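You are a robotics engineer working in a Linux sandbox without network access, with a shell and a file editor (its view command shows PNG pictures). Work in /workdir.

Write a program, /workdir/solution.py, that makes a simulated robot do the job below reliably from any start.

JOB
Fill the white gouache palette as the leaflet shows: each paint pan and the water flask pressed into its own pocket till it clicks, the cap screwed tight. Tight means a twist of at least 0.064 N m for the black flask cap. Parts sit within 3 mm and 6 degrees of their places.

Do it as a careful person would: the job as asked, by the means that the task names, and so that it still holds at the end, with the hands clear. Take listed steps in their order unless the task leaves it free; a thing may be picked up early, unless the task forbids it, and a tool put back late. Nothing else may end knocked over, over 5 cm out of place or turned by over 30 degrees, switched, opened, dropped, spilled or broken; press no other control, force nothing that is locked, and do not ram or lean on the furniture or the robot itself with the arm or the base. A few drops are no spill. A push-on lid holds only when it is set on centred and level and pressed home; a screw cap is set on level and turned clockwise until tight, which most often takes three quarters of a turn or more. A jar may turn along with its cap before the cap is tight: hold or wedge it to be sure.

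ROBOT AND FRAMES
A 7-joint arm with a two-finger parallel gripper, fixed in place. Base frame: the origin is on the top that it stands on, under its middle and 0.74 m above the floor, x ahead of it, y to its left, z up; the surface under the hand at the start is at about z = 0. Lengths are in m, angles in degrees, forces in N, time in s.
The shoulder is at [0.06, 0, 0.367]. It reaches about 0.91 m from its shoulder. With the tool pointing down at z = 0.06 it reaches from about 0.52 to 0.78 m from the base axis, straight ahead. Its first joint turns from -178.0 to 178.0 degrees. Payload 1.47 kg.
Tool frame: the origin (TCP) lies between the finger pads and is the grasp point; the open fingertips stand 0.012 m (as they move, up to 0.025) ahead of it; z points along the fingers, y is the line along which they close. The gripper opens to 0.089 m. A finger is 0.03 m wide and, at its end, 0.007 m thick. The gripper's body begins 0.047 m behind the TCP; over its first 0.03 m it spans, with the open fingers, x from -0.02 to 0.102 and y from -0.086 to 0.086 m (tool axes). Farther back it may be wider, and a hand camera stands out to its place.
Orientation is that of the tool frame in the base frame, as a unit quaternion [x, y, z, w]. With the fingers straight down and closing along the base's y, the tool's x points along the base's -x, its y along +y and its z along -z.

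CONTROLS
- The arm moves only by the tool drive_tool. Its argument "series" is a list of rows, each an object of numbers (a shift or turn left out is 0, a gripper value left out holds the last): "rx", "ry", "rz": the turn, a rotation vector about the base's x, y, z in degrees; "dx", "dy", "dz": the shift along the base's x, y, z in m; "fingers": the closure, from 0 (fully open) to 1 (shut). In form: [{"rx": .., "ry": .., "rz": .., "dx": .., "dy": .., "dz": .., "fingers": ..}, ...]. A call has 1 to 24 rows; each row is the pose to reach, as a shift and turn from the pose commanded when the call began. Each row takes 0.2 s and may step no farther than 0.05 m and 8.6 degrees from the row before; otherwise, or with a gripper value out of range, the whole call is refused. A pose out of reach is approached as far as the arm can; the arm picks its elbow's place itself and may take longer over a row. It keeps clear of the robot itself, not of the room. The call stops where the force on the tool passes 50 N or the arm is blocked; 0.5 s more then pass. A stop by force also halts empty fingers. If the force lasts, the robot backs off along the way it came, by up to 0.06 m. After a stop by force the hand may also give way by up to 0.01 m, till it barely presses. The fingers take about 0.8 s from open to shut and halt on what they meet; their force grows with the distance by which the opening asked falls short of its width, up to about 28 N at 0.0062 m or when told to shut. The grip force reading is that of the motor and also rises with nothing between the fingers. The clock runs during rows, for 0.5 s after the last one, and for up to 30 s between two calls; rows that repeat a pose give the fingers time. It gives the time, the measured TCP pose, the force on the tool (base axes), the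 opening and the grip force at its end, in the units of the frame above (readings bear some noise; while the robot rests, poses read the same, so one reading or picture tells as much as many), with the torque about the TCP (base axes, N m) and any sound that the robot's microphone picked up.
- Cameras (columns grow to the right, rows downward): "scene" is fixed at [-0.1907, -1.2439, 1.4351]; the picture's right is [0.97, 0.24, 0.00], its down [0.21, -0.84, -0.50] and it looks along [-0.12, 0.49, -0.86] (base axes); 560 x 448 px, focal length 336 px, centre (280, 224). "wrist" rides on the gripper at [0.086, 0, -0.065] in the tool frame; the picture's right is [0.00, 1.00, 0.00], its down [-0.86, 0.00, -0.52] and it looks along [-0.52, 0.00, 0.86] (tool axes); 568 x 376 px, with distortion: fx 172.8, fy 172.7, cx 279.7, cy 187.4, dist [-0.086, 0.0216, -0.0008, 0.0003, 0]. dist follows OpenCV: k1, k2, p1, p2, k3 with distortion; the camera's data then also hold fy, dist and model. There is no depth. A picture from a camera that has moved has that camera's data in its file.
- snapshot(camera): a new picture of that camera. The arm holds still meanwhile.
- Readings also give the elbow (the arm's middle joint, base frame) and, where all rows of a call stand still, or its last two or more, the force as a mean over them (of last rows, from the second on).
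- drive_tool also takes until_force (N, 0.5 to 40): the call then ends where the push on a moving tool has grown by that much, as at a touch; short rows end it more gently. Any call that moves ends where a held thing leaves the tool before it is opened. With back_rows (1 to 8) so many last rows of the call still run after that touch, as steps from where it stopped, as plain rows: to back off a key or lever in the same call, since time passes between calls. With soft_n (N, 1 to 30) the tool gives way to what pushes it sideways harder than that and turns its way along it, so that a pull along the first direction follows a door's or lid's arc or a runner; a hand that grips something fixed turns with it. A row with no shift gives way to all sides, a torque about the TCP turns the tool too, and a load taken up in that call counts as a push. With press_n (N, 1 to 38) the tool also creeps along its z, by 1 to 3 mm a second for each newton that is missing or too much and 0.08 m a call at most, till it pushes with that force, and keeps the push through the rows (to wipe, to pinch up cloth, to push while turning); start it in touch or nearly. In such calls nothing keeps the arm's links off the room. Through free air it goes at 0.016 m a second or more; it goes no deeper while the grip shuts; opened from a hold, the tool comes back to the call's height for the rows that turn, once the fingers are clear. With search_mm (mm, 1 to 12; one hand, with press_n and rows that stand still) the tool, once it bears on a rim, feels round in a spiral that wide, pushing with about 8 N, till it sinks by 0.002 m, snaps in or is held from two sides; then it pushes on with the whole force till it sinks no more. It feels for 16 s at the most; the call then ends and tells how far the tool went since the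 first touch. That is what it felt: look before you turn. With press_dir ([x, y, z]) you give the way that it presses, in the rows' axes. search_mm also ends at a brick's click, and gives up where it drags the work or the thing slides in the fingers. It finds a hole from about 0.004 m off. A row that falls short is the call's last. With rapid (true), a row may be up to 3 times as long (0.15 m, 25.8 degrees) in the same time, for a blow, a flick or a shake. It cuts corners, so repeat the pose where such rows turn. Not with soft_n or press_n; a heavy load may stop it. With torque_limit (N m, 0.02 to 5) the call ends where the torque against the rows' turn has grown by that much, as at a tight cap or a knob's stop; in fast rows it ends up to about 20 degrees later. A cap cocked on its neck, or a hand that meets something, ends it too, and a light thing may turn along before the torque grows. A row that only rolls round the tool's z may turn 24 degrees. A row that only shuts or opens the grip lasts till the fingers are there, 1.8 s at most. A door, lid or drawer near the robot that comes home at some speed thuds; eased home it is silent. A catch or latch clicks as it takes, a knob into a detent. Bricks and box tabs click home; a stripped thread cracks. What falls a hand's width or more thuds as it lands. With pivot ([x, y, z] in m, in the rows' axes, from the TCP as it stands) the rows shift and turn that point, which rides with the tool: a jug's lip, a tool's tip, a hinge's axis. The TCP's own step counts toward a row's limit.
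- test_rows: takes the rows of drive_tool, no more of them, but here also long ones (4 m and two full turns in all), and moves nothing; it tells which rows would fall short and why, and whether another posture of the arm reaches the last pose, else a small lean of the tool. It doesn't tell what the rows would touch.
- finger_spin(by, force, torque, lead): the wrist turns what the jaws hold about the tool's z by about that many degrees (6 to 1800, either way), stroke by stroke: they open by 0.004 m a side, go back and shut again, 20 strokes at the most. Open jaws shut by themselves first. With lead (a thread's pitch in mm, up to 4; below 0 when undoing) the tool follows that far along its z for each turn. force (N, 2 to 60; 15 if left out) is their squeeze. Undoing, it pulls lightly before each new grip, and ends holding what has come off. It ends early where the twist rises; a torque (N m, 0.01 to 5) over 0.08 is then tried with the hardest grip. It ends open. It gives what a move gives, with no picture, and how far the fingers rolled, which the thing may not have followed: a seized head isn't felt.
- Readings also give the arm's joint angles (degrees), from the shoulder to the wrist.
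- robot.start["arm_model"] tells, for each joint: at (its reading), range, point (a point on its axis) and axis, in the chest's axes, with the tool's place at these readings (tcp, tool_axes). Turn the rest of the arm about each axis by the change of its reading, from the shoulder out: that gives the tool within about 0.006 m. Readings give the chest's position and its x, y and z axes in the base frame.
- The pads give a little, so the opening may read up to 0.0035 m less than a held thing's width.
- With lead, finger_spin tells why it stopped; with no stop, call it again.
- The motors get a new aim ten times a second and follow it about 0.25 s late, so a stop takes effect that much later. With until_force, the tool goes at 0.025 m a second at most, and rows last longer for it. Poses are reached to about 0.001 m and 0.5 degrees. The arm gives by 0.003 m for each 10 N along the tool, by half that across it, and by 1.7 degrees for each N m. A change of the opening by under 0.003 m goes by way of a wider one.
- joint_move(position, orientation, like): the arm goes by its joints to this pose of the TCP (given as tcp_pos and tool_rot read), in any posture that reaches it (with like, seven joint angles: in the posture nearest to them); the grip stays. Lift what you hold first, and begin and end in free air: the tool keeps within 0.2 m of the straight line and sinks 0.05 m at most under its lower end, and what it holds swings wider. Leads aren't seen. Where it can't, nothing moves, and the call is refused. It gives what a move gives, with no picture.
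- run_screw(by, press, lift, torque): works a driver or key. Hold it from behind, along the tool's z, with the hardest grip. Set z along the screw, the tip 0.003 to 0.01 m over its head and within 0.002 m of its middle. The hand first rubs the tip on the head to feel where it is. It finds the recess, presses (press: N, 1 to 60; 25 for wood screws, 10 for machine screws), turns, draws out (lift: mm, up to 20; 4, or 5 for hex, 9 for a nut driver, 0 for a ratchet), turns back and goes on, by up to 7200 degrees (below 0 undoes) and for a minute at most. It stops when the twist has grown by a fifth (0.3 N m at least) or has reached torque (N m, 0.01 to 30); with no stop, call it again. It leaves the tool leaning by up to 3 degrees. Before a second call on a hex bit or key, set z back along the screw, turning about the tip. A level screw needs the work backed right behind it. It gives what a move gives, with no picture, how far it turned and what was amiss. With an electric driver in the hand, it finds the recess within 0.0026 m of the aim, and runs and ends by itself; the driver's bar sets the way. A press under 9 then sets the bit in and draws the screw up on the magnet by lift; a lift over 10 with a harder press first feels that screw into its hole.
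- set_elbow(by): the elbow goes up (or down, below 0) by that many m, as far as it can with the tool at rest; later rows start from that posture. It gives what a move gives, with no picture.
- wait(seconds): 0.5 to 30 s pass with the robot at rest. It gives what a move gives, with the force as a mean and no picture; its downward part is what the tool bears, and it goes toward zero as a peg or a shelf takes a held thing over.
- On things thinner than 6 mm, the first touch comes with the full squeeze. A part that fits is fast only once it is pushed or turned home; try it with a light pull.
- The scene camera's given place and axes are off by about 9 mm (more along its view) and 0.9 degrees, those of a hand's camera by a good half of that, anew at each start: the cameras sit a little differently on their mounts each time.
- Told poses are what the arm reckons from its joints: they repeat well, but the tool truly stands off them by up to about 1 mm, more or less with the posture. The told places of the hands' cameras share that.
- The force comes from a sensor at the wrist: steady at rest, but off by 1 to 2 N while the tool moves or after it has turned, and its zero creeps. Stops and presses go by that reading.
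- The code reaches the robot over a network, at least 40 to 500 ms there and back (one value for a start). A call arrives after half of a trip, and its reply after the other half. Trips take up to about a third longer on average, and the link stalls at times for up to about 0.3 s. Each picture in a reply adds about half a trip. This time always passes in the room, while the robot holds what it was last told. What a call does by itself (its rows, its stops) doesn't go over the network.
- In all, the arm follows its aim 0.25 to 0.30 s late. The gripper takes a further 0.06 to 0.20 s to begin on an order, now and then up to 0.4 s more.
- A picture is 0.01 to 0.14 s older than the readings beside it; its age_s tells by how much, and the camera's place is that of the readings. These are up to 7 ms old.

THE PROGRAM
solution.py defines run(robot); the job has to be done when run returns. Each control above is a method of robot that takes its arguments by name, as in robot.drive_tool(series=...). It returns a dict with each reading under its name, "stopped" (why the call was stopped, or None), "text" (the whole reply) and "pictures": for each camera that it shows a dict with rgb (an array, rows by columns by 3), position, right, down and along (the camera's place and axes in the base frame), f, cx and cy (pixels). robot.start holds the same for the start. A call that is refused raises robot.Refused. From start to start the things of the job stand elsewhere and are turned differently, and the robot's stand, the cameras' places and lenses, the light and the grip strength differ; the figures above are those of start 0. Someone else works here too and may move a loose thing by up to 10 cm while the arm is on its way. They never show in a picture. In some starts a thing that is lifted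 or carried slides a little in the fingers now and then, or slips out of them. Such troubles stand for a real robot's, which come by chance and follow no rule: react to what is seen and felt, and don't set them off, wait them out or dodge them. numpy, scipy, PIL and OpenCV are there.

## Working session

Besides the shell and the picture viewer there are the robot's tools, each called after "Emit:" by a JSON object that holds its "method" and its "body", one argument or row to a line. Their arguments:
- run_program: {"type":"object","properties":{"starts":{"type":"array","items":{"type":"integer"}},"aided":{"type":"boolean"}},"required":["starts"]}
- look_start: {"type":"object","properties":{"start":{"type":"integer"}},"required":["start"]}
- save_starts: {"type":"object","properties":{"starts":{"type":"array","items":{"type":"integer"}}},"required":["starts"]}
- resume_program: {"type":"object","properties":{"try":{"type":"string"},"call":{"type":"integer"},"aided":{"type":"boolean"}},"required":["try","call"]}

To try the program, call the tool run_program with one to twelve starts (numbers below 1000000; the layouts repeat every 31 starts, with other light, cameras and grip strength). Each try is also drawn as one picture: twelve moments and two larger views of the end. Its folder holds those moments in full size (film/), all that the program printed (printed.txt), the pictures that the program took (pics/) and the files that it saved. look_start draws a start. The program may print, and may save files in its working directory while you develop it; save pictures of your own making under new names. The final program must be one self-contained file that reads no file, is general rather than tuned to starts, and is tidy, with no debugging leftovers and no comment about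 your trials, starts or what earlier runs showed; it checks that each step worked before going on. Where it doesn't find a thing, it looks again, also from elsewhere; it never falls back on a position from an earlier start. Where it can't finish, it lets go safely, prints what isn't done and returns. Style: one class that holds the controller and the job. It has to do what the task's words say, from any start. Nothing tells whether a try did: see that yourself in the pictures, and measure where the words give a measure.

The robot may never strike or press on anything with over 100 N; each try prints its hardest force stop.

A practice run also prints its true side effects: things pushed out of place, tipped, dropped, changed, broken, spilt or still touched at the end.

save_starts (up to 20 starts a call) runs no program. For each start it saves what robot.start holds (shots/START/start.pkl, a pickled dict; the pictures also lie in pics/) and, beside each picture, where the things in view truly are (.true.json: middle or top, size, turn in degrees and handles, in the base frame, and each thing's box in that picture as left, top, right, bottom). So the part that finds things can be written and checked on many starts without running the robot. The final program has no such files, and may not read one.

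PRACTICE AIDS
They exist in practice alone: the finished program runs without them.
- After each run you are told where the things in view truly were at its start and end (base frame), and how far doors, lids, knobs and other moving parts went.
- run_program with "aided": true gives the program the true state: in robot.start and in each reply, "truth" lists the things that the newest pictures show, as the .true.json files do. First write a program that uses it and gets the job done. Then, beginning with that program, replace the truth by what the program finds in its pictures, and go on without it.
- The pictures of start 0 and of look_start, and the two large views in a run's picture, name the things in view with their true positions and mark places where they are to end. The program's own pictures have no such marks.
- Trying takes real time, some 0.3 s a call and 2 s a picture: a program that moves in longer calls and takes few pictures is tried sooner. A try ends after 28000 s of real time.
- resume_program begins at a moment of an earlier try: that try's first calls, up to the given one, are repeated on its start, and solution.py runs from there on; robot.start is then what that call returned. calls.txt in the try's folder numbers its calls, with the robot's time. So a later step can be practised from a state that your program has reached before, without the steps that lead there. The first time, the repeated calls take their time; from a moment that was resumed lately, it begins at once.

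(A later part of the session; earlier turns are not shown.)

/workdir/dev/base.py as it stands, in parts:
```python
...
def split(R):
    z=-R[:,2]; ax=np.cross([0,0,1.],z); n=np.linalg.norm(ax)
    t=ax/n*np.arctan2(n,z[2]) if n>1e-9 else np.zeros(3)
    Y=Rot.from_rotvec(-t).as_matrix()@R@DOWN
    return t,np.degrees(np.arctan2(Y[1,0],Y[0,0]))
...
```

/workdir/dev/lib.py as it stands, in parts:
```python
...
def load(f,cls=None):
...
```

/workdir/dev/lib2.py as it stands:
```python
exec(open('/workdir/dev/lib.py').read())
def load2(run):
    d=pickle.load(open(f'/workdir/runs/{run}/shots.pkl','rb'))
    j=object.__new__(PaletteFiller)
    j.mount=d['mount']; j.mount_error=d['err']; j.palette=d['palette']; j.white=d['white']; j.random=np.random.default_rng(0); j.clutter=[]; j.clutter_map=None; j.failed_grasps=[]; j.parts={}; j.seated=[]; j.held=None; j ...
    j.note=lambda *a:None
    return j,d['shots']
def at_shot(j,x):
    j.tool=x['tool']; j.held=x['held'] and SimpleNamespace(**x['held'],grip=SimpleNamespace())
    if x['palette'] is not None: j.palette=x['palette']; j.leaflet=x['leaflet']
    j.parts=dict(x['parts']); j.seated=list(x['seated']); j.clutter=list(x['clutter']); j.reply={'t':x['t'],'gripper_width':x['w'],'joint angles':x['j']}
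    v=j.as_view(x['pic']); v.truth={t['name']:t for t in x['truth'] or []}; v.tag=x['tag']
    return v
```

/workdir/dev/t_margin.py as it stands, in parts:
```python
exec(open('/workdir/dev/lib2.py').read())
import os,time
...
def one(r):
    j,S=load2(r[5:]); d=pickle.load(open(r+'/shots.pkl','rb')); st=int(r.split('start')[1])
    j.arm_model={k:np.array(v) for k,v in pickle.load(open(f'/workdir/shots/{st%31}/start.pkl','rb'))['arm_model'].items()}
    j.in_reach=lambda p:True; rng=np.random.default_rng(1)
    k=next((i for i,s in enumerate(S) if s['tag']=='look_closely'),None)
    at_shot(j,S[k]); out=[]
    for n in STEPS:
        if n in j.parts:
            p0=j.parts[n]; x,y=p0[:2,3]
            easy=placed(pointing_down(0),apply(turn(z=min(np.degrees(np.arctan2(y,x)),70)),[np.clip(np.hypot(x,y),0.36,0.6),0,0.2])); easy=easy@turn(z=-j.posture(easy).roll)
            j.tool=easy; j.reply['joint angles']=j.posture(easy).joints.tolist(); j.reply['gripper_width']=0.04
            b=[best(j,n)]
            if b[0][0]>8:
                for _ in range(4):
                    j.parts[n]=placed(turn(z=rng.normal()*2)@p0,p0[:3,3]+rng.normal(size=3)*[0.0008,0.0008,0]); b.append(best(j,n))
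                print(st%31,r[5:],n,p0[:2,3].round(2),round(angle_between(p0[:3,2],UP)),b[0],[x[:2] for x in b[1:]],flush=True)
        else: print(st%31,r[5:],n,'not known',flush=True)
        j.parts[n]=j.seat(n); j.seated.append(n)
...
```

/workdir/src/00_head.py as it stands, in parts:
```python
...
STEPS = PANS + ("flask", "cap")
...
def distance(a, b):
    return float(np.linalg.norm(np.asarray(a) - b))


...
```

```bash
cd /workdir; cat > dev/t_nudge.py <<'E'
exec(open('/workdir/dev/lib2.py').read())
import os
n=0
for pat in sys.argv[1:]:
  for r in sorted(glob.glob('runs/'+pat+'_*')):
    if not os.path.exists(r+'/shots.pkl'): continue
    S=pickle.load(open(r+'/shots.pkl','rb'))['shots']; last={}; out=[]; n+=1
    for x in S:
        for t in x['truth'] or []:
            nm=t['name']; c=np.array(t['centre'])
            if any(k in nm for k in ('pan','flask')) and 'palette' not in nm:
                key='cap' if 'cap' in nm else 'flask' if 'flask' in nm else nm.split()[0]
                if STEPS.index(key)<=STEPS.index(x['step']): continue
            if nm in last and distance(c,last[nm][0])>0.0016: out.append((nm,last[nm][1],x['t'],round(distance(c,last[nm][0])*1e3)))
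            last[nm]=(c,x['t'])
    if out: print(r[5:],out)
print(n)
E
python dev/t_nudge.py '03[2468]' 039 042 044; time python dev/t_margin.py
```

```text
032_start33 [('folded teal t-shirt', 161.3, 161.3, 24), ('folded teal t-shirt', 161.3, 170.6, 24), ('folded teal t-shirt', 170.6, 170.6, 24), ('folded teal t-shirt', 170.6, 181.2, 24), ('folded teal t-shirt', 181.2, 181.2, 24), ('folded teal t-shirt', 181.2, 220.6, 24), ('folded teal t-shirt', 220.6, 220.6, 24), ('folded teal t-shirt', 220.6, 223.2, 24), ('folded teal t-shirt', 223.2, 223.2, 24), ('folded teal t-shirt', 223.2, 227.3, 24), ('folded teal t-shirt', 227.3, 227.3, 24)]
032_start43 [('folded teal t-shirt', 72.2, 72.2, 24), ('folded teal t-shirt', 72.2, 75.4, 24), ('folded teal t-shirt', 75.4, 75.4, 24), ('folded teal t-shirt', 75.4, 83.0, 24), ('folded teal t-shirt', 83.0, 83.0, 24), ('folded teal t-shirt', 83.0, 87.4, 24), ('folded teal t-shirt', 87.4, 87.4, 24), ('folded teal t-shirt', 87.4, 90.8, 24), ('folded teal t-shirt', 90.8, 90.8, 24), ('folded teal t-shirt', 90.8, 93.8, 24), ('folded teal t-shirt', 93.8, 93.8, 24), ('folded teal t-shirt', 93.8, 98.7, 24), ('folded teal t-shirt', 98.7, 98.7, 24), ('folded teal t-shirt', 98.7, 104.1, 24), ('folded teal t-shirt', 104.1, 104.1, 24), ('folded teal t-shirt', 104.1, 113.5, 24), ('folded teal t-shirt', 164.3, 164.3, 24), ('folded teal t-shirt', 164.3, 175.1, 24), ('folded teal t-shirt', 175.1, 175.1, 24), ('folded teal t-shirt', 175.1, 201.3, 24), ('folded teal t-shirt', 201.3, 201.3, 24), ('folded teal t-shirt', 201.3, 205.1, 24), ('folded teal t-shirt', 205.1, 205.1, 24), ('folded teal t-shirt', 205.1, 211.3, 24), ('folded teal t-shirt', 211.3, 211.3, 24), ('folded teal t-shirt', 211.3, 234.9, 24), ('folded teal t-shirt', 234.9, 234.9, 24), ('folded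 teal t-shirt', 234.9, 238.5, 24), ('folded teal t-shirt', 238.5, 238.5, 24), ('folded teal t-shirt', 238.5, 243.6, 24), ('folded teal t-shirt', 243.6, 243.6, 24), ('folded teal t-shirt', 243.6, 294.6, 24), ('folded teal t-shirt', 419.3, 419.3, 24)]
034_start37 [('white gouache palette', 200.8, 227.1, 2)]
034_start38 [('folded teal t-shirt', 78.4, 78.4, 24), ('folded teal t-shirt', 78.4, 81.8, 24), ('folded teal t-shirt', 81.8, 81.8, 24), ('folded teal t-shirt', 81.8, 97.8, 24), ('folded teal t-shirt', 97.8, 97.8, 24), ('folded teal t-shirt', 97.8, 134.7, 24), ('folded teal t-shirt', 231.1, 231.1, 24), ('folded teal t-shirt', 231.1, 236.0, 24), ('folded teal t-shirt', 236.0, 236.0, 24), ('folded teal t-shirt', 236.0, 248.1, 24), ('folded teal t-shirt', 248.1, 248.1, 24), ('folded teal t-shirt', 248.1, 319.5, 24), ('folded teal t-shirt', 319.5, 319.5, 24), ('folded teal t-shirt', 319.5, 322.6, 24), ('folded teal t-shirt', 322.6, 322.6, 24), ('folded teal t-shirt', 322.6, 327.8, 24), ('folded teal t-shirt', 327.8, 327.8, 24)]
034_start50 [('folded teal t-shirt', 87.0, 87.0, 24), ('folded teal t-shirt', 87.0, 93.8, 24), ('folded teal t-shirt', 93.8, 93.8, 24), ('folded teal t-shirt', 93.8, 100.1, 24), ('folded teal t-shirt', 100.1, 100.1, 24), ('folded teal t-shirt', 100.1, 109.2, 24), ('folded teal t-shirt', 152.3, 152.3, 24), ('folded teal t-shirt', 152.3, 156.4, 24), ('folded teal t-shirt', 156.4, 156.4, 24), ('folded teal t-shirt', 156.4, 163.0, 24), ('folded teal t-shirt', 163.0, 163.0, 24), ('folded teal t-shirt', 163.0, 184.6, 24), ('folded teal t-shirt', 184.6, 184.6, 24), ('folded teal t-shirt', 184.6, 189.7, 24), ('folded teal t-shirt', 189.7, 189.7, 24), ('folded teal t-shirt', 189.7, 195.3, 24), ('folded teal t-shirt', 195.3, 195.3, 24), ('folded teal t-shirt',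 195.3, 211.6, 24), ('folded teal t-shirt', 220.4, 220.4, 24), ('folded teal t-shirt', 220.4, 234.6, 24), ('folded teal t-shirt', 237.9, 237.9, 24), ('folded teal t-shirt', 237.9, 256.3, 24), ('folded teal t-shirt', 256.3, 256.3, 24), ('folded teal t-shirt', 256.3, 259.1, 24), ('folded teal t-shirt', 267.6, 267.6, 24), ('folded teal t-shirt', 267.6, 291.6, 24), ('folded teal t-shirt', 295.2, 295.2, 24), ('folded teal t-shirt', 295.2, 305.7, 24), ('folded teal t-shirt', 305.7, 305.7, 24), ('folded teal t-shirt', 305.7, 362.7, 24), ('folded teal t-shirt', 362.7, 362.7, 24)]
036_start58 [('folded teal t-shirt', 77.3, 77.3, 24), ('folded teal t-shirt', 77.3, 80.3, 24), ('folded teal t-shirt', 80.3, 80.3, 24), ('folded teal t-shirt', 80.3, 87.3, 24), ('folded teal t-shirt', 87.3, 87.3, 24), ('folded teal t-shirt', 87.3, 95.5, 24), ('folded teal t-shirt', 137.8, 137.8, 24), ('folded teal t-shirt', 137.8, 141.3, 24), ('folded teal t-shirt', 141.3, 141.3, 24), ('folded teal t-shirt', 141.3, 145.2, 24), ('folded teal t-shirt', 145.2, 145.2, 24), ('folded teal t-shirt', 145.2, 154.9, 24), ('folded teal t-shirt', 154.9, 154.9, 24), ('folded teal t-shirt', 154.9, 157.9, 24), ('folded teal t-shirt', 157.9, 157.9, 24), ('folded teal t-shirt', 157.9, 161.5, 24), ('folded teal t-shirt', 161.5, 161.5, 24), ('folded teal t-shirt', 161.5, 164.7, 24), ('folded teal t-shirt', 164.7, 164.7, 24), ('folded teal t-shirt', 164.7, 171.8, 24), ('folded teal t-shirt', 171.8, 171.8, 24), ('folded teal t-shirt', 171.8, 190.2, 24), ('folded teal t-shirt', 190.2, 190.2, 24), ('folded teal t-shirt', 190.2, 193.8, 24), ('folded teal t-shirt', 193.8, 193.8, 24), ('folded teal t-shirt', 193.8, 198.7, 24), ('folded teal t-shirt', 198.7, 198.7, 24), ('folded teal t-shirt', 198.7, 287.5, 24), ('folded teal t-shirt',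 287.5, 287.5, 24), ('folded teal t-shirt', 287.5, 295.8, 24), ('folded teal t-shirt', 295.8, 295.8, 24), ('folded teal t-shirt', 295.8, 304.4, 24), ('folded teal t-shirt', 304.4, 304.4, 24)]
036_start61 [('folded teal t-shirt', 77.6, 77.6, 24), ('folded teal t-shirt', 77.6, 80.4, 24), ('folded teal t-shirt', 80.4, 80.4, 24), ('folded teal t-shirt', 80.4, 88.2, 24), ('folded teal t-shirt', 88.2, 88.2, 24), ('folded teal t-shirt', 88.2, 100.2, 24), ('folded teal t-shirt', 219.4, 219.4, 24), ('folded teal t-shirt', 219.4, 222.1, 24), ('folded teal t-shirt', 222.1, 222.1, 24), ('folded teal t-shirt', 222.1, 229.3, 24), ('folded teal t-shirt', 229.3, 229.3, 24), ('folded teal t-shirt', 229.3, 249.6, 24), ('folded teal t-shirt', 258.6, 258.6, 24), ('folded teal t-shirt', 258.6, 297.8, 24), ('folded teal t-shirt', 297.8, 297.8, 24), ('folded teal t-shirt', 297.8, 301.8, 24), ('folded teal t-shirt', 301.8, 301.8, 24), ('folded teal t-shirt', 301.8, 312.3, 24), ('folded teal t-shirt', 312.3, 312.3, 24), ('folded teal t-shirt', 312.3, 340.9, 24), ('folded teal t-shirt', 340.9, 340.9, 24), ('folded teal t-shirt', 340.9, 361.0, 24), ('folded teal t-shirt', 361.0, 361.0, 24), ('folded teal t-shirt', 361.0, 364.6, 24), ('folded teal t-shirt', 364.6, 364.6, 24), ('folded teal t-shirt', 364.6, 374.4, 24), ('folded teal t-shirt', 374.4, 374.4, 24), ('folded teal t-shirt', 374.4, 393.7, 24), ('folded teal t-shirt', 393.7, 393.7, 24), ('folded teal t-shirt', 393.7, 396.4, 24), ('folded teal t-shirt', 396.4, 396.4, 24), ('folded teal t-shirt', 396.4, 402.0, 24), ('folded teal t-shirt', 402.0, 402.0, 24), ('folded teal t-shirt', 402.0, 459.6, 24), ('folded teal t-shirt', 463.3, 463.3, 24), ('folded teal t-shirt', 463.3, 469.1, 24)]
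036_start72 [('folded teal t-shirt', 102.8, 102.8, 23), ('folded teal t-shirt', 102.8, 106.8, 23), ('folded teal t-shirt', 140.2, 140.2, 23), ('folded teal t-shirt', 140.2, 144.5, 23), ('folded teal t-shirt', 144.5, 144.5, 23), ('folded teal t-shirt', 144.5, 150.1, 23), ('folded teal t-shirt', 150.1, 150.1, 23), ('folded teal t-shirt', 150.1, 161.3, 23), ('folded teal t-shirt', 210.9, 210.9, 23), ('folded teal t-shirt', 210.9, 214.8, 23), ('folded teal t-shirt', 214.8, 214.8, 23), ('folded teal t-shirt', 214.8, 221.3, 23), ('folded teal t-shirt', 221.3, 221.3, 23), ('folded teal t-shirt', 221.3, 233.5, 23), ('folded teal t-shirt', 233.5, 233.5, 23), ('folded teal t-shirt', 233.5, 237.6, 23), ('folded teal t-shirt', 237.6, 237.6, 23), ('folded teal t-shirt', 237.6, 241.8, 23), ('folded teal t-shirt', 241.8, 241.8, 23), ('folded teal t-shirt', 241.8, 245.0, 23), ('folded teal t-shirt', 251.3, 251.3, 23), ('folded teal t-shirt', 251.3, 275.9, 23), ('folded teal t-shirt', 275.9, 275.9, 23), ('folded teal t-shirt', 275.9, 279.8, 23), ('folded teal t-shirt', 279.8, 279.8, 23), ('folded teal t-shirt', 279.8, 285.5, 23), ('folded teal t-shirt', 285.5, 285.5, 23), ('folded teal t-shirt', 285.5, 311.3, 23), ('folded teal t-shirt', 315.3, 315.3, 23), ('folded teal t-shirt', 315.3, 323.3, 23), ('folded teal t-shirt', 388.0, 388.0, 23)]
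036_start77 [('folded teal t-shirt', 71.6, 71.6, 24), ('folded teal t-shirt', 71.6, 75.9, 24), ('folded teal t-shirt', 154.0, 154.0, 24), ('folded teal t-shirt', 154.0, 159.6, 24), ('folded teal t-shirt', 159.6, 159.6, 24), ('folded teal t-shirt', 159.6, 168.6, 24), ('folded teal t-shirt', 168.6, 168.6, 24), ('folded teal t-shirt', 168.6, 240.6, 24), ('folded teal t-shirt', 240.6, 240.6, 24), ('folded teal t-shirt', 240.6, 243.7, 24), ('folded teal t-shirt', 243.7, 243.7, 24), ('folded teal t-shirt', 243.7, 250.4, 24), ('folded teal t-shirt', 250.4, 250.4, 24), ('folded teal t-shirt', 250.4, 268.1, 24), ('folded teal t-shirt', 268.1, 268.1, 24), ('folded teal t-shirt', 268.1, 270.7, 24), ('folded teal t-shirt', 270.7, 270.7, 24), ('folded teal t-shirt', 270.7, 274.8, 24), ('folded teal t-shirt', 274.8, 274.8, 24)]
036_start78 [('folded teal t-shirt', 103.0, 103.0, 24), ('folded teal t-shirt', 103.0, 106.0, 24), ('folded teal t-shirt', 106.0, 106.0, 24), ('folded teal t-shirt', 106.0, 111.6, 24), ('folded teal t-shirt', 111.6, 111.6, 24), ('folded teal t-shirt', 111.6, 136.8, 24), ('folded teal t-shirt', 136.8, 136.8, 24), ('folded teal t-shirt', 136.8, 146.8, 24), ('folded teal t-shirt', 146.8, 146.8, 24), ('folded teal t-shirt', 146.8, 155.0, 24), ('folded teal t-shirt', 155.0, 155.0, 24), ('folded teal t-shirt', 155.0, 164.8, 24), ('folded teal t-shirt', 164.8, 164.8, 24), ('folded teal t-shirt', 164.8, 172.1, 24), ('folded teal t-shirt', 172.1, 172.1, 24), ('folded teal t-shirt', 172.1, 181.0, 24), ('folded teal t-shirt', 181.0, 181.0, 24), ('folded teal t-shirt', 181.0, 188.3, 24), ('folded teal t-shirt', 188.3, 188.3, 24), ('folded teal t-shirt', 188.3, 198.1, 24), ('folded teal t-shirt', 198.1, 198.1, 24), ('folded teal t-shirt', 198.1, 205.6, 24), ('folded teal t-shirt',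 205.6, 205.6, 24), ('folded teal t-shirt', 205.6, 217.7, 24), ('folded teal t-shirt', 217.7, 217.7, 24), ('folded teal t-shirt', 217.7, 225.1, 24), ('folded teal t-shirt', 225.1, 225.1, 24), ('folded teal t-shirt', 225.1, 227.8, 24), ('folded teal t-shirt', 227.8, 227.8, 24), ('folded teal t-shirt', 227.8, 237.3, 24), ('folded teal t-shirt', 237.3, 237.3, 24), ('folded teal t-shirt', 237.3, 247.2, 24), ('folded teal t-shirt', 247.2, 247.2, 24), ('folded teal t-shirt', 247.2, 254.3, 24), ('folded teal t-shirt', 254.3, 254.3, 24), ('folded teal t-shirt', 254.3, 263.4, 24), ('folded teal t-shirt', 263.4, 263.4, 24)]
038_start78 [('folded teal t-shirt', 104.8, 104.8, 24), ('folded teal t-shirt', 104.8, 107.5, 24), ('folded teal t-shirt', 107.5, 107.5, 24), ('folded teal t-shirt', 107.5, 113.2, 24), ('folded teal t-shirt', 113.2, 113.2, 24), ('folded teal t-shirt', 113.2, 132.2, 24), ('folded teal t-shirt', 132.2, 132.2, 24), ('folded teal t-shirt', 132.2, 136.0, 24), ('folded teal t-shirt', 136.0, 136.0, 24), ('folded teal t-shirt', 136.0, 146.7, 24), ('folded teal t-shirt', 146.7, 146.7, 24), ('folded teal t-shirt', 146.7, 242.3, 24), ('folded teal t-shirt', 242.3, 242.3, 24), ('folded teal t-shirt', 242.3, 245.7, 24), ('folded teal t-shirt', 245.7, 245.7, 24), ('folded teal t-shirt', 245.7, 252.0, 24), ('folded teal t-shirt', 252.0, 252.0, 24)]
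038_start80 [('folded teal t-shirt', 107.0, 107.0, 24), ('folded teal t-shirt', 107.0, 114.1, 24), ('folded teal t-shirt', 114.1, 114.1, 24), ('folded teal t-shirt', 114.1, 125.2, 24), ('folded teal t-shirt', 174.5, 174.5, 24), ('folded teal t-shirt', 174.5, 178.7, 24), ('folded teal t-shirt', 178.7, 178.7, 24), ('folded teal t-shirt', 178.7, 187.1, 24), ('folded teal t-shirt', 187.1, 187.1, 24), ('folded teal t-shirt', 187.1, 216.5, 24), ('folded teal t-shirt', 216.5, 216.5, 24), ('folded teal t-shirt', 216.5, 228.7, 24), ('folded teal t-shirt', 228.7, 228.7, 24), ('folded teal t-shirt', 228.7, 293.1, 24), ('folded teal t-shirt', 293.1, 293.1, 24), ('folded teal t-shirt', 293.1, 297.3, 24), ('folded teal t-shirt', 297.3, 297.3, 24), ('folded teal t-shirt', 297.3, 304.1, 24), ('folded teal t-shirt', 304.1, 304.1, 24)]
038_start85 [('folded teal t-shirt', 73.6, 73.6, 23), ('folded teal t-shirt', 73.6, 77.0, 23), ('folded teal t-shirt', 77.0, 77.0, 23), ('folded teal t-shirt', 77.0, 89.8, 23)]
039_start110 [('folded teal t-shirt', 181.5, 181.5, 24), ('folded teal t-shirt', 181.5, 231.4, 24), ('folded teal t-shirt', 231.4, 231.4, 24), ('folded teal t-shirt', 231.4, 242.2, 24), ('folded teal t-shirt', 242.2, 242.2, 24), ('folded teal t-shirt', 242.2, 250.4, 24), ('folded teal t-shirt', 250.4, 250.4, 24)]
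039_start116 [('folded teal t-shirt', 96.8, 96.8, 23), ('folded teal t-shirt', 96.8, 117.6, 23), ('folded teal t-shirt', 117.6, 117.6, 23), ('folded teal t-shirt', 117.6, 120.4, 23), ('folded teal t-shirt', 120.4, 120.4, 23), ('folded teal t-shirt', 120.4, 125.5, 23), ('folded teal t-shirt', 125.5, 125.5, 23), ('folded teal t-shirt', 125.5, 133.6, 23), ('water flask', 153.2, 160.4, 93), ('water flask', 197.1, 206.4, 3), ('folded teal t-shirt', 233.4, 233.4, 23), ('folded teal t-shirt', 233.4, 238.2, 23), ('folded teal t-shirt', 238.2, 238.2, 23), ('brown paint pan', 238.2, 247.8, 3), ('folded teal t-shirt', 238.2, 258.8, 23), ('folded teal t-shirt', 258.8, 258.8, 23), ('folded teal t-shirt', 258.8, 261.8, 23), ('folded teal t-shirt', 261.8, 261.8, 23), ('folded teal t-shirt', 261.8, 266.6, 23), ('folded teal t-shirt', 266.6, 266.6, 23), ('folded teal t-shirt', 266.6, 326.6, 23), ('folded teal t-shirt', 345.8, 345.8, 23), ('folded teal t-shirt', 345.8, 350.2, 23), ('folded teal t-shirt', 350.2, 350.2, 23), ('folded teal t-shirt', 350.2, 357.4, 23), ('folded teal t-shirt', 357.4, 357.4, 23)]
039_start85 [('folded teal t-shirt', 70.2, 70.2, 23), ('folded teal t-shirt', 70.2, 72.9, 23), ('folded teal t-shirt', 72.9, 72.9, 23), ('folded teal t-shirt', 72.9, 84.5, 23), ('folded teal t-shirt', 84.5, 84.5, 23), ('folded teal t-shirt', 84.5, 97.4, 23), ('folded teal t-shirt', 97.4, 97.4, 23), ('folded teal t-shirt', 97.4, 100.0, 23), ('folded teal t-shirt', 100.0, 100.0, 23), ('folded teal t-shirt', 100.0, 102.4, 23), ('folded teal t-shirt', 102.4, 102.4, 23), ('folded teal t-shirt', 102.4, 106.0, 23), ('folded teal t-shirt', 106.0, 106.0, 23), ('folded teal t-shirt', 106.0, 111.4, 23), ('folded teal t-shirt', 111.4, 111.4, 23), ('folded teal t-shirt', 111.4, 124.4, 23), ('folded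 teal t-shirt', 136.2, 136.2, 23), ('folded teal t-shirt', 136.2, 146.0, 23), ('folded teal t-shirt', 218.8, 218.8, 23), ('folded teal t-shirt', 218.8, 221.8, 23), ('folded teal t-shirt', 221.8, 221.8, 23), ('folded teal t-shirt', 221.8, 225.4, 23), ('folded teal t-shirt', 225.4, 225.4, 23), ('folded teal t-shirt', 225.4, 245.7, 23), ('folded teal t-shirt', 245.7, 245.7, 23), ('folded teal t-shirt', 245.7, 248.2, 23), ('folded teal t-shirt', 248.2, 248.2, 23), ('folded teal t-shirt', 248.2, 252.2, 23), ('folded teal t-shirt', 252.2, 252.2, 23), ('folded teal t-shirt', 252.2, 309.9, 23), ('folded teal t-shirt', 329.1, 329.1, 23), ('folded teal t-shirt', 329.1, 332.5, 23), ('folded teal t-shirt', 332.5, 332.5, 23), ('folded teal t-shirt', 332.5, 336.1, 23), ('folded teal t-shirt', 336.1, 336.1, 23), ('folded teal t-shirt', 336.1, 355.2, 23), ('folded teal t-shirt', 362.3, 362.3, 23)]
042_start204 [('folded teal t-shirt', 81.9, 81.9, 24), ('folded teal t-shirt', 81.9, 86.9, 24), ('folded teal t-shirt', 86.9, 86.9, 24), ('folded teal t-shirt', 86.9, 95.8, 24), ('folded teal t-shirt', 136.1, 136.1, 24), ('folded teal t-shirt', 136.1, 139.1, 24), ('folded teal t-shirt', 139.1, 139.1, 24), ('folded teal t-shirt', 139.1, 147.7, 24), ('folded teal t-shirt', 147.7, 147.7, 24), ('folded teal t-shirt', 147.7, 173.1, 24), ('folded teal t-shirt', 179.8, 179.8, 24), ('folded teal t-shirt', 179.8, 234.0, 24), ('folded teal t-shirt', 234.0, 234.0, 24), ('folded teal t-shirt', 234.0, 237.3, 24), ('folded teal t-shirt', 237.3, 237.3, 24), ('folded teal t-shirt', 237.3, 243.4, 24), ('folded teal t-shirt', 243.4, 243.4, 24)]
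042_start206 [('folded teal t-shirt', 195.2, 195.2, 24), ('folded teal t-shirt', 195.2, 199.6, 24), ('folded teal t-shirt', 199.6, 199.6, 24), ('folded teal t-shirt', 199.6, 204.6, 24), ('folded teal t-shirt', 204.6, 204.6, 24)]
042_start226 [('folded teal t-shirt', 75.0, 75.0, 24), ('folded teal t-shirt', 75.0, 81.1, 24), ('folded teal t-shirt', 81.1, 81.1, 24), ('folded teal t-shirt', 81.1, 86.5, 24), ('folded teal t-shirt', 86.5, 86.5, 24), ('folded teal t-shirt', 86.5, 94.2, 24), ('folded teal t-shirt', 216.4, 216.4, 24), ('folded teal t-shirt', 216.4, 220.3, 24), ('folded teal t-shirt', 220.3, 220.3, 24), ('folded teal t-shirt', 220.3, 235.3, 24), ('folded teal t-shirt', 235.3, 235.3, 24), ('folded teal t-shirt', 235.3, 314.6, 24)]
044_start335 [('gouache set leaflet', 38.9, 54.0, 5)]
73
1 038_start94 red [0.26 0.47] 0 (np.float64(10.4), 1, 180, [0.032, 6.0, 0.0, 0.005, -0.005]) [(np.float64(10.4), 1), (np.float64(10.2), 1), (np.float64(10.4), 1), (np.float64(10.5), 1)]
3 034_start34 orange [ 0.76 -0.16] 0 (np.float64(10.0), 1, 270, [0.02, -24.0, 0.0, -0.01, 0.0]) [(np.float64(10.0), 1), (np.float64(10.8), 1), (np.float64(10.4), 1), (np.float64(9.4), 1)]
1 038_start94 blue [0.16 0.2 ] 30 (np.float64(9.2), 1, 90, [0.02, 66.0, 0.0, 0.01, 0.0]) [(np.float64(9.1), 1), (np.float64(9.9), 1), (np.float64(9.1), 1), (np.float64(10.6), 1)]
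7 034_start38 blue [0.42 0.21] 31 (np.float64(8.3), 5, 270, [0.02, -42.0, 0.0, -0.01, 0.003]) [(np.float64(8.3), 6), (np.float64(8.4), 6), (np.float64(8.3), 6), (np.float64(8.4), 5)]
10 036_start72 yellow [0.76 0.11] 24 (np.float64(11.8), 1, 180, [0.032, 48.0, -9.0, 0.01, 0.0]) [(np.float64(11.8), 1), (np.float64(12.0), 1), (np.float64(11.8), 1), (np.float64(12.2), 1)]
13 038_start75 cap [ 0.71 -0.25] 158 (np.float64(16.6), 2, 300, [0.03, -108.0, 0.0, 0.01, 0.003]) [(np.float64(16.0), 1), (np.float64(15.6), 1), (np.float64(16.0), 1), (np.float64(16.6), 2)]
14 036_start76 orange [0.54 0.47] 90 (np.float64(12.6), 1, 0, [0.032, -84.0, 0.0, 0.0, -0.0025]) [(np.float64(12.7), 1), (np.float64(12.6), 1), (np.float64(12.7), 1), (np.float64(12.6), 1)]
10 036_start72 flask [ 0.27 -0.31] 90 (np.float64(11.9), 1, 270, [0.04, -108.0, 0.0, 0.0, 0.0]) [(np.float64(11.9), 1), (np.float64(11.9), 1), (np.float64(11.9), 1), (np.float64(11.9), 1)]
16 038_start78 blue [0.07 0.26] 0 (np.float64(10.6), 1, 90, [0.02, 0.0, 0.0, -0.005, 0.0]) [(np.float64(9.4), 1), (np.float64(9.3), 1), (np.float64(9.7), 1), (np.float64(14.5), 1)]
16 038_start78 cap [0.73 0.23] 151 (np.float64(14.9), 1, 300, [0.03, -120.0, 0.0, 0.005, 0.0]) [(np.float64(14.9), 1), (np.float64(14.9), 1), (np.float64(14.9), 1), (np.float64(14.9), 1)]
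22 038_start84 red [0.42 0.26] 25 (np.float64(9.0), 4, 0, [0.032, -24.0, 0.0, 0.0, -0.0025]) [(np.float64(7.7), 1), (np.float64(7.7), 1), (np.float64(7.7), 1), (np.float64(9.5), 5)]
23 038_start85 yellow [0.77 0.19] 41 (np.float64(13.9), 1, 180, [0.032, 72.0, 9.0, 0.015, 0.003]) [(np.float64(13.4), 1), (np.float64(13.0), 1), (np.float64(13.5), 1), (np.float64(14.3), 1)]
23 038_start85 flask [0.33 0.16] 90 (np.float64(10.9), 4, 90, [0.04, 66.0, 0.0, 0.0, 0.003]) [(np.float64(12.4), 5), (np.float64(9.7), 2), (np.float64(8.7), 1), (np.float64(10.9), 4)]
19 034_start50 cap [ 0.21 -0.26] 180 (np.float64(21.8), 3, 150, [0.03, 156.0, 0.0, 0.005, 0.0]) [(np.float64(21.8), 3), (np.float64(21.8), 3), (np.float64(21.8), 3), (np.float64(21.8), 3)]
24 038_start86 orange [ 0.83 -0.15] 0 (np.float64(12.7), 1, 90, [0.02, 48.0, 0.0, 0.005, -0.005]) [(np.float64(13.4), 1), (np.float64(14.2), 1), (np.float64(13.4), 1), (np.float64(11.6), 1)]
24 038_start86 cap not known
26 034_start57 cap [ 0.76 -0.24] 150 (np.float64(14.2), 1, 210, [0.03, -126.0, 0.0, 0.0, 0.0]) [(np.float64(14.2), 1), (np.float64(14.3), 1), (np.float64(14.2), 1), (np.float64(14.2), 1)]
27 036_start58 green [ 0.71 -0.46] 26 (np.float64(12.5), 1, 180, [0.032, 72.0, 0.0, 0.01, -0.0025]) [(np.float64(12.7), 1), (np.float64(12.9), 1), (np.float64(12.7), 1), (np.float64(11.8), 1)]
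30 036_start61 blue [ 0.72 -0.41] 0 (np.float64(15.1), 1, 270, [0.02, 24.0, 9.0, 0.01, 0.0]) [(np.float64(15.1), 1), (np.float64(13.9), 1), (np.float64(15.1), 1), (np.float64(15.1), 1)]
31
real	7m58.145s
user	14m55.708s
sys	0m1.204s
```

```bash
cd /workdir; python dev/final.py; python -m py_compile solution.py; grep -n "print(" solution.py
```

```text
used once: ['__init__']
1603 lines
1570:                print(f"Setback with the {name}{' pan' * (name in PANS)}: {setback}.")
1594:            print("The palette is filled and the cap is tight.")
1596:            print(f"Stopped: {trouble}. Not done: {', '.join(name for name in STEPS if name not in self.seated)}.")
```

Emit:
{"method": "run_program", "body": {
  "starts": [428,404,406,410,413,416,417,419,422,425,426,427]
}}

```text
start 428: the program ran to its end; ended at 493 s after 316 calls; force stops 0; side effects: none; picture: runs/046_start428/film.png
truly, at the start (base frame, m): yellow paint pan middle [0.185, -0.386, 0.016], turned -102.0 degrees; orange paint pan middle [0.157, -0.335, 0.016], turned 156.0 degrees; red paint pan middle [0.353, -0.083, 0.016], turned 165.0 degrees; blue paint pan middle [0.366, -0.24, 0.016], turned 176.0 degrees; green paint pan middle [0.326, -0.592, 0.016], turned -160.0 degrees; brown paint pan middle [0.193, -0.244, 0.016], turned 11.0 degrees; water flask middle [0.195, -0.668, 0.026], turned 88.0 degrees; black flask cap middle [0.253, -0.661, 0.008], turned -152.0 degrees; white gouache palette middle [0.28, -0.31, 0.02], turned -90.0 degrees; gouache work board middle [0.28, -0.31, 0.008], turned -90.0 degrees; gouache set leaflet middle [0.542, -0.263, 0.133], turned -90.0 degrees
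truly, at the end (base frame, m): yellow paint pan middle [0.257, -0.209, 0.026], turned -91.0 degrees; orange paint pan middle [0.257, -0.236, 0.026], turned -90.0 degrees; red paint pan middle [0.257, -0.263, 0.026], turned 90.0 degrees; blue paint pan middle [0.257, -0.29, 0.026], turned 89.0 degrees; green paint pan middle [0.257, -0.317, 0.026], turned -90.0 degrees; brown paint pan middle [0.257, -0.344, 0.026], turned 90.0 degrees; water flask middle [0.279, -0.401, 0.045], turned 89.0 degrees; black flask cap middle [0.279, -0.401, 0.067], turned -126.0 degrees; white gouache palette middle [0.279, -0.309, 0.02], turned -90.0 degrees; gouache work board middle [0.279, -0.309, 0.008], turned -90.0 degrees; gouache set leaflet middle [0.542, -0.263, 0.133], turned -90.0 degrees
Setback with the yellow pan: the arm was stopped (stopped in row 8: the held thing left the tool; the commanded pose is now the measured one).
The palette is filled and the cap is tight.

start 404: the program ran to its end; ended at 531 s after 346 calls; force stops 0; side effects: none; picture: runs/046_start404/film.png
truly, at the start (base frame, m): orange paint pan middle [0.625, 0.256, 0.007], turned -53.0 degrees; red paint pan middle [0.264, 0.469, 0.007], turned 76.0 degrees; green paint pan middle [0.619, 0.394, 0.007], turned 115.0 degrees; water flask middle [0.534, 0.279, 0.035], turned 151.0 degrees; black flask cap middle [0.33, 0.465, 0.013], turned -87.0 degrees; white gouache palette middle [0.26, 0.33, 0.02], turned 0.0 degrees; gouache work board middle [0.26, 0.33, 0.008], turned 0.0 degrees
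truly, at the end (base frame, m): yellow paint pan middle [0.16, 0.308, 0.026], turned -180.0 degrees; orange paint pan middle [0.187, 0.308, 0.026], turned 0.0 degrees; red paint pan middle [0.214, 0.308, 0.026], turned -180.0 degrees; blue paint pan middle [0.241, 0.308, 0.026], turned -1.0 degrees; green paint pan middle [0.268, 0.308, 0.026], turned 179.0 degrees; brown paint pan middle [0.295, 0.308, 0.026], turned 179.0 degrees; water flask middle [0.352, 0.329, 0.045], turned 180.0 degrees; black flask cap middle [0.352, 0.329, 0.067], turned -51.0 degrees; white gouache palette middle [0.26, 0.33, 0.02], turned 0.0 degrees; gouache work board middle [0.26, 0.33, 0.008], turned 0.0 degrees; gouache set leaflet middle [0.26, 0.592, 0.133], turned 0.0 degrees
Setback with the blue pan: it is no longer there.
The palette is filled and the cap is tight.

start 406: the program ran to its end; ended at 463 s after 294 calls; force stops 0; side effects: none; picture: runs/046_start406/film.png
truly, at the start (base frame, m): yellow paint pan middle [0.322, 0.019, 0.016], turned -4.0 degrees; orange paint pan middle [0.761, -0.158, 0.007], turned -22.0 degrees; red paint pan middle [0.419, 0.142, 0.016], turned -157.0 degrees; blue paint pan middle [0.334, 0.232, 0.007], turned 79.0 degrees; green paint pan middle [0.699, -0.154, 0.016], turned -104.0 degrees; brown paint pan middle [0.565, -0.001, 0.016], turned 142.0 degrees; water flask middle [0.289, -0.178, 0.026], turned -3.0 degrees; black flask cap middle [0.634, -0.069, 0.017], turned 3.0 degrees; white gouache palette middle [0.488, -0.092, 0.02], turned -45.0 degrees; gouache work board middle [0.488, -0.092, 0.008], turned -45.0 degrees; gouache set leaflet middle [0.673, 0.093, 0.133], turned -45.0 degrees
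truly, at the end (base frame, m): yellow paint pan middle [0.402, -0.036, 0.026], turned -45.0 degrees; orange paint pan middle [0.421, -0.055, 0.026], turned -45.0 degrees; red paint pan middle [0.44, -0.074, 0.026], turned -45.0 degrees; blue paint pan middle [0.459, -0.094, 0.026], turned -45.0 degrees; green paint pan middle [0.478, -0.113, 0.026], turned -45.0 degrees; brown paint pan middle [0.497, -0.132, 0.026], turned 135.0 degrees; water flask middle [0.553, -0.157, 0.045], turned -44.0 degrees; black flask cap middle [0.553, -0.157, 0.067], turned -12.0 degrees; white gouache palette middle [0.488, -0.092, 0.02], turned -45.0 degrees; gouache work board middle [0.488, -0.092, 0.008], turned -45.0 degrees; gouache set leaflet middle [0.673, 0.093, 0.133], turned -45.0 degrees
The palette is filled and the cap is tight.

start 410: the program ran to its end; ended at 651 s after 378 calls; force stops 0; side effects: none; picture: runs/046_start410/film.png
truly, at the start (base frame, m): yellow paint pan middle [0.284, 0.141, 0.007], turned -46.0 degrees; orange paint pan middle [0.679, -0.43, 0.007], turned 171.0 degrees; red paint pan middle [0.366, -0.107, 0.007], turned -130.0 degrees; blue paint pan middle [0.417, 0.211, 0.015], turned 11.0 degrees; green paint pan middle [0.622, -0.011, 0.016], turned -88.0 degrees; brown paint pan middle [0.402, 0.075, 0.016], turned -61.0 degrees; water flask middle [0.721, -0.083, 0.035], turned -120.0 degrees; white gouache palette middle [0.559, -0.092, 0.02], turned -45.0 degrees; gouache work board middle [0.559, -0.092, 0.008], turned -45.0 degrees; gouache set leaflet middle [0.748, 0.087, 0.133], turned -46.0 degrees
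truly, at the end (base frame, m): yellow paint pan middle [0.471, -0.037, 0.026], turned -45.0 degrees; orange paint pan middle [0.49, -0.056, 0.026], turned 135.0 degrees; red paint pan middle [0.51, -0.075, 0.026], turned -45.0 degrees; blue paint pan middle [0.529, -0.094, 0.026], turned -45.0 degrees; green paint pan middle [0.548, -0.113, 0.026], turned -45.0 degrees; brown paint pan middle [0.567, -0.132, 0.026], turned -45.0 degrees; water flask middle [0.623, -0.157, 0.045], turned 135.0 degrees; black flask cap middle [0.623, -0.157, 0.067], turned -79.0 degrees; white gouache palette middle [0.558, -0.092, 0.02], turned -45.0 degrees; gouache work board middle [0.558, -0.092, 0.008], turned -45.0 degrees; gouache set leaflet middle [0.748, 0.087, 0.133], turned -46.0 degrees
Setback with the yellow pan: it is no longer there.
The palette is filled and the cap is tight.

start 413: the program ran to its end; ended at 796 s after 399 calls; force stops 0; side effects: none; picture: runs/046_start413/film.png
truly, at the start (base frame, m): orange paint pan middle [0.448, -0.157, 0.016], turned -32.0 degrees; red paint pan middle [0.613, 0.252, 0.016], turned 147.0 degrees; blue paint pan middle [0.54, 0.179, 0.016], turned 112.0 degrees; green paint pan middle [0.444, 0.195, 0.007], turned 100.0 degrees; brown paint pan middle [0.65, 0.186, 0.016], turned 110.0 degrees; water flask middle [0.268, -0.309, 0.015], turned 116.0 degrees; black flask cap middle [0.396, -0.28, 0.008], turned 102.0 degrees; gouache set leaflet middle [0.659, -0.178, 0.133], turned -135.0 degrees; white gouache palette middle [0.474, 0.007, 0.02], turned -135.0 degrees; gouache work board middle [0.474, 0.007, 0.008], turned -135.0 degrees
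truly, at the end (base frame, m): yellow paint pan middle [0.528, 0.093, 0.026], turned 45.0 degrees; orange paint pan middle [0.509, 0.074, 0.026], turned 45.0 degrees; red paint pan middle [0.49, 0.055, 0.026], turned 44.0 degrees; blue paint pan middle [0.471, 0.036, 0.026], turned 45.0 degrees; green paint pan middle [0.452, 0.017, 0.026], turned 45.0 degrees; brown paint pan middle [0.433, -0.002, 0.026], turned 45.0 degrees; water flask middle [0.408, -0.058, 0.045], turned -135.0 degrees; black flask cap middle [0.408, -0.058, 0.067], turned 100.0 degrees; white gouache palette middle [0.473, 0.007, 0.02], turned -135.0 degrees; gouache work board middle [0.474, 0.007, 0.008], turned -135.0 degrees; gouache set leaflet middle [0.659, -0.178, 0.133], turned -135.0 degrees
Setback with the yellow pan: the arm was stopped (stopped in row 11: the held thing left the tool; the commanded pose is now the measured one).
Setback with the yellow pan: it slipped out of the fingers.
The palette is filled and the cap is tight.

start 416: the program ran to its end; ended at 481 s after 320 calls; force stops 0; side effects: none; picture: runs/046_start416/film.png
truly, at the start (base frame, m): yellow paint pan middle [0.341, 0.304, 0.007], turned 65.0 degrees; orange paint pan middle [0.785, -0.169, 0.015], turned 17.0 degrees; red paint pan middle [0.511, 0.125, 0.016], turned -104.0 degrees; blue paint pan middle [0.217, 0.208, 0.007], turned -102.0 degrees; green paint pan middle [0.42, -0.088, 0.016], turned -172.0 degrees; brown paint pan middle [0.315, 0.17, 0.016], turned 115.0 degrees; water flask middle [0.639, -0.155, 0.035], turned -129.0 degrees; black flask cap middle [0.708, -0.253, 0.013], turned 164.0 degrees; white gouache palette middle [0.488, -0.021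, 0.02], turned -45.0 degrees; gouache work board middle [0.488, -0.021, 0.008], turned -45.0 degrees
truly, at the end (base frame, m): yellow paint pan middle [0.402, 0.033, 0.026], turned -45.0 degrees; orange paint pan middle [0.421, 0.014, 0.026], turned 136.0 degrees; red paint pan middle [0.44, -0.005, 0.026], turned -45.0 degrees; blue paint pan middle [0.459, -0.024, 0.026], turned -45.0 degrees; green paint pan middle [0.478, -0.043, 0.026], turned 135.0 degrees; brown paint pan middle [0.498, -0.062, 0.026], turned 135.0 degrees; water flask middle [0.553, -0.087, 0.045], turned -44.0 degrees; black flask cap middle [0.553, -0.087, 0.067], turned -112.0 degrees; white gouache palette middle [0.488, -0.022, 0.02], turned -45.0 degrees; gouache work board middle [0.488, -0.021, 0.008], turned -45.0 degrees; gouache set leaflet middle [0.693, 0.148, 0.133], turned -45.0 degrees
The palette is filled and the cap is tight.

start 417: the program ran to its end; ended at 604 s after 390 calls; force stops 0; side effects: none; picture: runs/046_start417/film.png
truly, at the start (base frame, m): yellow paint pan middle [0.319, 0.422, 0.016], turned -96.0 degrees; orange paint pan middle [0.534, 0.473, 0.01], turned 121.0 degrees; red paint pan middle [0.269, 0.193, 0.012], turned 18.0 degrees; blue paint pan middle [0.26, 0.343, 0.016], turned 50.0 degrees; green paint pan middle [0.73, 0.232, 0.016], turned -167.0 degrees; brown paint pan middle [0.417, 0.188, 0.007], turned -69.0 degrees; water flask middle [0.511, 0.164, 0.02], turned -80.0 degrees; black flask cap middle [0.65, 0.443, 0.017], turned 10.0 degrees; white gouache palette middle [0.56, 0.33, 0.02], turned 0.0 degrees; gouache work board middle [0.56, 0.33, 0.008], turned 0.0 degrees
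truly, at the end (base frame, m): yellow paint pan middle [0.46, 0.307, 0.026], turned 180.0 degrees; orange paint pan middle [0.487, 0.307, 0.026], turned -180.0 degrees; red paint pan middle [0.514, 0.307, 0.026], turned 0.0 degrees; blue paint pan middle [0.541, 0.307, 0.026], turned 0.0 degrees; green paint pan middle [0.568, 0.307, 0.026], turned 180.0 degrees; brown paint pan middle [0.595, 0.307, 0.026], turned -1.0 degrees; water flask middle [0.652, 0.329, 0.045], turned -180.0 degrees; black flask cap middle [0.652, 0.329, 0.067], turned -55.0 degrees; white gouache palette middle [0.56, 0.329, 0.02], turned 0.0 degrees; gouache work board middle [0.56, 0.33, 0.008], turned 0.0 degrees; gouache set leaflet middle [0.514, 0.596, 0.133], turned 1.0 degrees
Setback with the red pan: it is no longer there.
The palette is filled and the cap is tight.

start 419: the program ran to its end; ended at 646 s after 349 calls; force stops 0; side effects: none; picture: runs/046_start419/film.png
truly, at the start (base frame, m): yellow paint pan middle [0.566, 0.384, 0.016], turned -21.0 degrees; orange paint pan middle [0.456, 0.058, 0.007], turned -51.0 degrees; green paint pan middle [0.762, 0.151, 0.007], turned -176.0 degrees; water flask middle [0.375, 0.156, 0.035], turned 43.0 degrees; black flask cap middle [0.726, 0.232, 0.014], turned 60.0 degrees
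truly, at the end (base frame, m): yellow paint pan middle [0.309, 0.257, 0.026], turned -1.0 degrees; orange paint pan middle [0.336, 0.257, 0.026], turned 0.0 degrees; red paint pan middle [0.363, 0.257, 0.026], turned 0.0 degrees; blue paint pan middle [0.39, 0.257, 0.026], turned 180.0 degrees; green paint pan middle [0.417, 0.257, 0.026], turned 180.0 degrees; brown paint pan middle [0.444, 0.257, 0.026], turned -1.0 degrees; water flask middle [0.501, 0.279, 0.045], turned -180.0 degrees; black flask cap middle [0.501, 0.279, 0.067], turned 174.0 degrees; white gouache palette middle [0.409, 0.279, 0.02], turned 0.0 degrees; gouache work board middle [0.41, 0.279, 0.008], turned 0.0 degrees; gouache set leaflet middle [0.499, 0.543, 0.133], turned -2.0 degrees
The palette is filled and the cap is tight.

start 422: the program ran to its end; ended at 432 s after 286 calls; force stops 0; side effects: none; picture: runs/046_start422/film.png
truly, at the start (base frame, m): yellow paint pan middle [0.551, -0.196, 0.016], turned 35.0 degrees; orange paint pan middle [0.401, -0.167, 0.016], turned -109.0 degrees; red paint pan middle [0.699, -0.181, 0.016], turned -153.0 degrees; blue paint pan middle [0.693, -0.354, 0.016], turned -126.0 degrees; green paint pan middle [0.515, -0.136, 0.007], turned -51.0 degrees; brown paint pan middle [0.584, -0.397, 0.016], turned -135.0 degrees; water flask middle [0.258, -0.384, 0.035], turned 2.0 degrees; white gouache palette middle [0.39, -0.28, 0.02], turned 180.0 degrees; gouache work board middle [0.39, -0.28, 0.008], turned 180.0 degrees
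truly, at the end (base frame, m): yellow paint pan middle [0.49, -0.258, 0.026], turned -1.0 degrees; orange paint pan middle [0.463, -0.258, 0.026], turned 179.0 degrees; red paint pan middle [0.436, -0.258, 0.026], turned 180.0 degrees; blue paint pan middle [0.409, -0.258, 0.026], turned 179.0 degrees; green paint pan middle [0.382, -0.258, 0.026], turned 179.0 degrees; brown paint pan middle [0.355, -0.258, 0.026], turned 179.0 degrees; water flask middle [0.298, -0.28, 0.045], turned -1.0 degrees; black flask cap middle [0.298, -0.28, 0.067], turned 107.0 degrees; white gouache palette middle [0.39, -0.28, 0.02], turned 180.0 degrees; gouache work board middle [0.39, -0.28, 0.008], turned -180.0 degrees; gouache set leaflet middle [0.353, -0.544, 0.133], turned -179.0 degrees
The palette is filled and the cap is tight.

start 425: the program ran to its end; ended at 576 s after 360 calls; force stops 0; side effects: none; picture: runs/046_start425/film.png
truly, at the start (base frame, m): yellow paint pan middle [0.253, 0.257, 0.014], turned 148.0 degrees; red paint pan middle [0.416, 0.261, 0.012], turned -120.0 degrees; blue paint pan middle [0.442, -0.018, 0.016], turned -132.0 degrees; green paint pan middle [0.224, -0.408, 0.007], turned -10.0 degrees; brown paint pan middle [0.354, 0.248, 0.016], turned 125.0 degrees; water flask middle [0.469, -0.343, 0.032], turned 18.0 degrees; black flask cap middle [0.176, -0.377, 0.008], turned 149.0 degrees; gouache set leaflet middle [0.582, -0.056, 0.133], turned -92.0 degrees; white gouache palette middle [0.33, -0.06, 0.02], turned -90.0 degrees; gouache work board middle [0.33, -0.06, 0.008], turned -90.0 degrees
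truly, at the end (base frame, m): yellow paint pan middle [0.307, 0.041, 0.026], turned 90.0 degrees; orange paint pan middle [0.307, 0.014, 0.026], turned -90.0 degrees; red paint pan middle [0.307, -0.013, 0.026], turned -90.0 degrees; blue paint pan middle [0.307, -0.04, 0.026], turned -90.0 degrees; green paint pan middle [0.307, -0.067, 0.026], turned 90.0 degrees; brown paint pan middle [0.307, -0.094, 0.026], turned 90.0 degrees; water flask middle [0.329, -0.151, 0.045], turned 90.0 degrees; black flask cap middle [0.329, -0.151, 0.067], turned -164.0 degrees; white gouache palette middle [0.329, -0.059, 0.02], turned -90.0 degrees; gouache work board middle [0.329, -0.06, 0.008], turned -90.0 degrees; gouache set leaflet middle [0.582, -0.056, 0.133], turned -92.0 degrees
The palette is filled and the cap is tight.

start 426: the program ran to its end; ended at 547 s after 373 calls; force stops 0; side effects: none; picture: runs/046_start426/film.png
truly, at the start (base frame, m): yellow paint pan middle [0.775, 0.185, 0.011], turned 119.0 degrees; red paint pan middle [0.588, 0.274, 0.016], turned 144.0 degrees; blue paint pan middle [0.57, 0.346, 0.016], turned 117.0 degrees; green paint pan middle [0.39, -0.19, 0.014], turned 77.0 degrees; brown paint pan middle [0.624, 0.307, 0.016], turned 150.0 degrees; water flask middle [0.326, 0.156, 0.015], turned -98.0 degrees; black flask cap middle [0.317, 0.064, 0.017], turned 170.0 degrees; white gouache palette middle [0.474, 0.078, 0.02], turned -135.0 degrees; gouache work board middle [0.474, 0.078, 0.008], turned -135.0 degrees
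truly, at the end (base frame, m): yellow paint pan middle [0.528, 0.164, 0.026], turned 45.0 degrees; orange paint pan middle [0.509, 0.145, 0.026], turned 45.0 degrees; red paint pan middle [0.49, 0.126, 0.026], turned 45.0 degrees; blue paint pan middle [0.471, 0.106, 0.026], turned 45.0 degrees; green paint pan middle [0.452, 0.087, 0.026], turned -135.0 degrees; brown paint pan middle [0.433, 0.068, 0.026], turned 45.0 degrees; water flask middle [0.408, 0.012, 0.045], turned -135.0 degrees; black flask cap middle [0.408, 0.012, 0.067], turned 155.0 degrees; white gouache palette middle [0.473, 0.077, 0.02], turned -135.0 degrees; gouache work board middle [0.474, 0.077, 0.008], turned -135.0 degrees; gouache set leaflet middle [0.659, -0.107, 0.133], turned -135.0 degrees
Setback with the red pan: it is no longer there.
Setback with the blue pan: it swung round in the fingers.
The palette is filled and the cap is tight.

start 427: the program ran to its end; ended at 514 s after 317 calls; force stops 0; side effects: none; picture: runs/046_start427/film.png
truly, at the start (base frame, m): yellow paint pan middle [0.458, 0.177, 0.016], turned -52.0 degrees; orange paint pan middle [0.83, -0.152, 0.007], turned 134.0 degrees; red paint pan middle [0.333, 0.141, 0.011], turned 110.0 degrees; blue paint pan middle [0.457, 0.121, 0.016], turned -30.0 degrees; green paint pan middle [0.613, -0.346, 0.007], turned -129.0 degrees; brown paint pan middle [0.451, -0.139, 0.016], turned 174.0 degrees; water flask middle [0.648, -0.032, 0.035], turned -9.0 degrees; black flask cap middle [0.687, -0.365, 0.017], turned 179.0 degrees; teal t-shirt middle [0.3, 0.376, 0.036], its own corners (two of the hem, then the upper outer ends) [[0.281, 0.383, 0.025], [0.291, 0.364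, 0.005], [0.356, 0.405, 0.005], [0.242, 0.285, 0.012]], the middle of its top edge [0.341, 0.329, 0.005], 19% lying open; sample basket middle [0.297, 0.368, 0.03], turned -45.0 degrees; gouache set leaflet middle [0.722, 0.111, 0.133], turned -48.0 degrees; white gouache palette middle [0.559, -0.092, 0.02], turned -45.0 degrees; gouache work board middle [0.559, -0.092, 0.008], turned -45.0 degrees
truly, at the end (base frame, m): yellow paint pan middle [0.471, -0.037, 0.026], turned -45.0 degrees; orange paint pan middle [0.49, -0.056, 0.026], turned 135.0 degrees; red paint pan middle [0.51, -0.075, 0.026], turned 135.0 degrees; blue paint pan middle [0.529, -0.094, 0.026], turned -45.0 degrees; green paint pan middle [0.548, -0.114, 0.026], turned -45.0 degrees; brown paint pan middle [0.567, -0.133, 0.026], turned 135.0 degrees; water flask middle [0.623, -0.157, 0.045], turned -45.0 degrees; black flask cap middle [0.623, -0.157, 0.067], turned 161.0 degrees; white gouache palette middle [0.558, -0.092, 0.02], turned -45.0 degrees; gouache work board middle [0.558, -0.092, 0.008], turned -45.0 degrees; gouache set leaflet middle [0.722, 0.111, 0.133], turned -48.0 degrees
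The palette is filled and the cap is tight.
```

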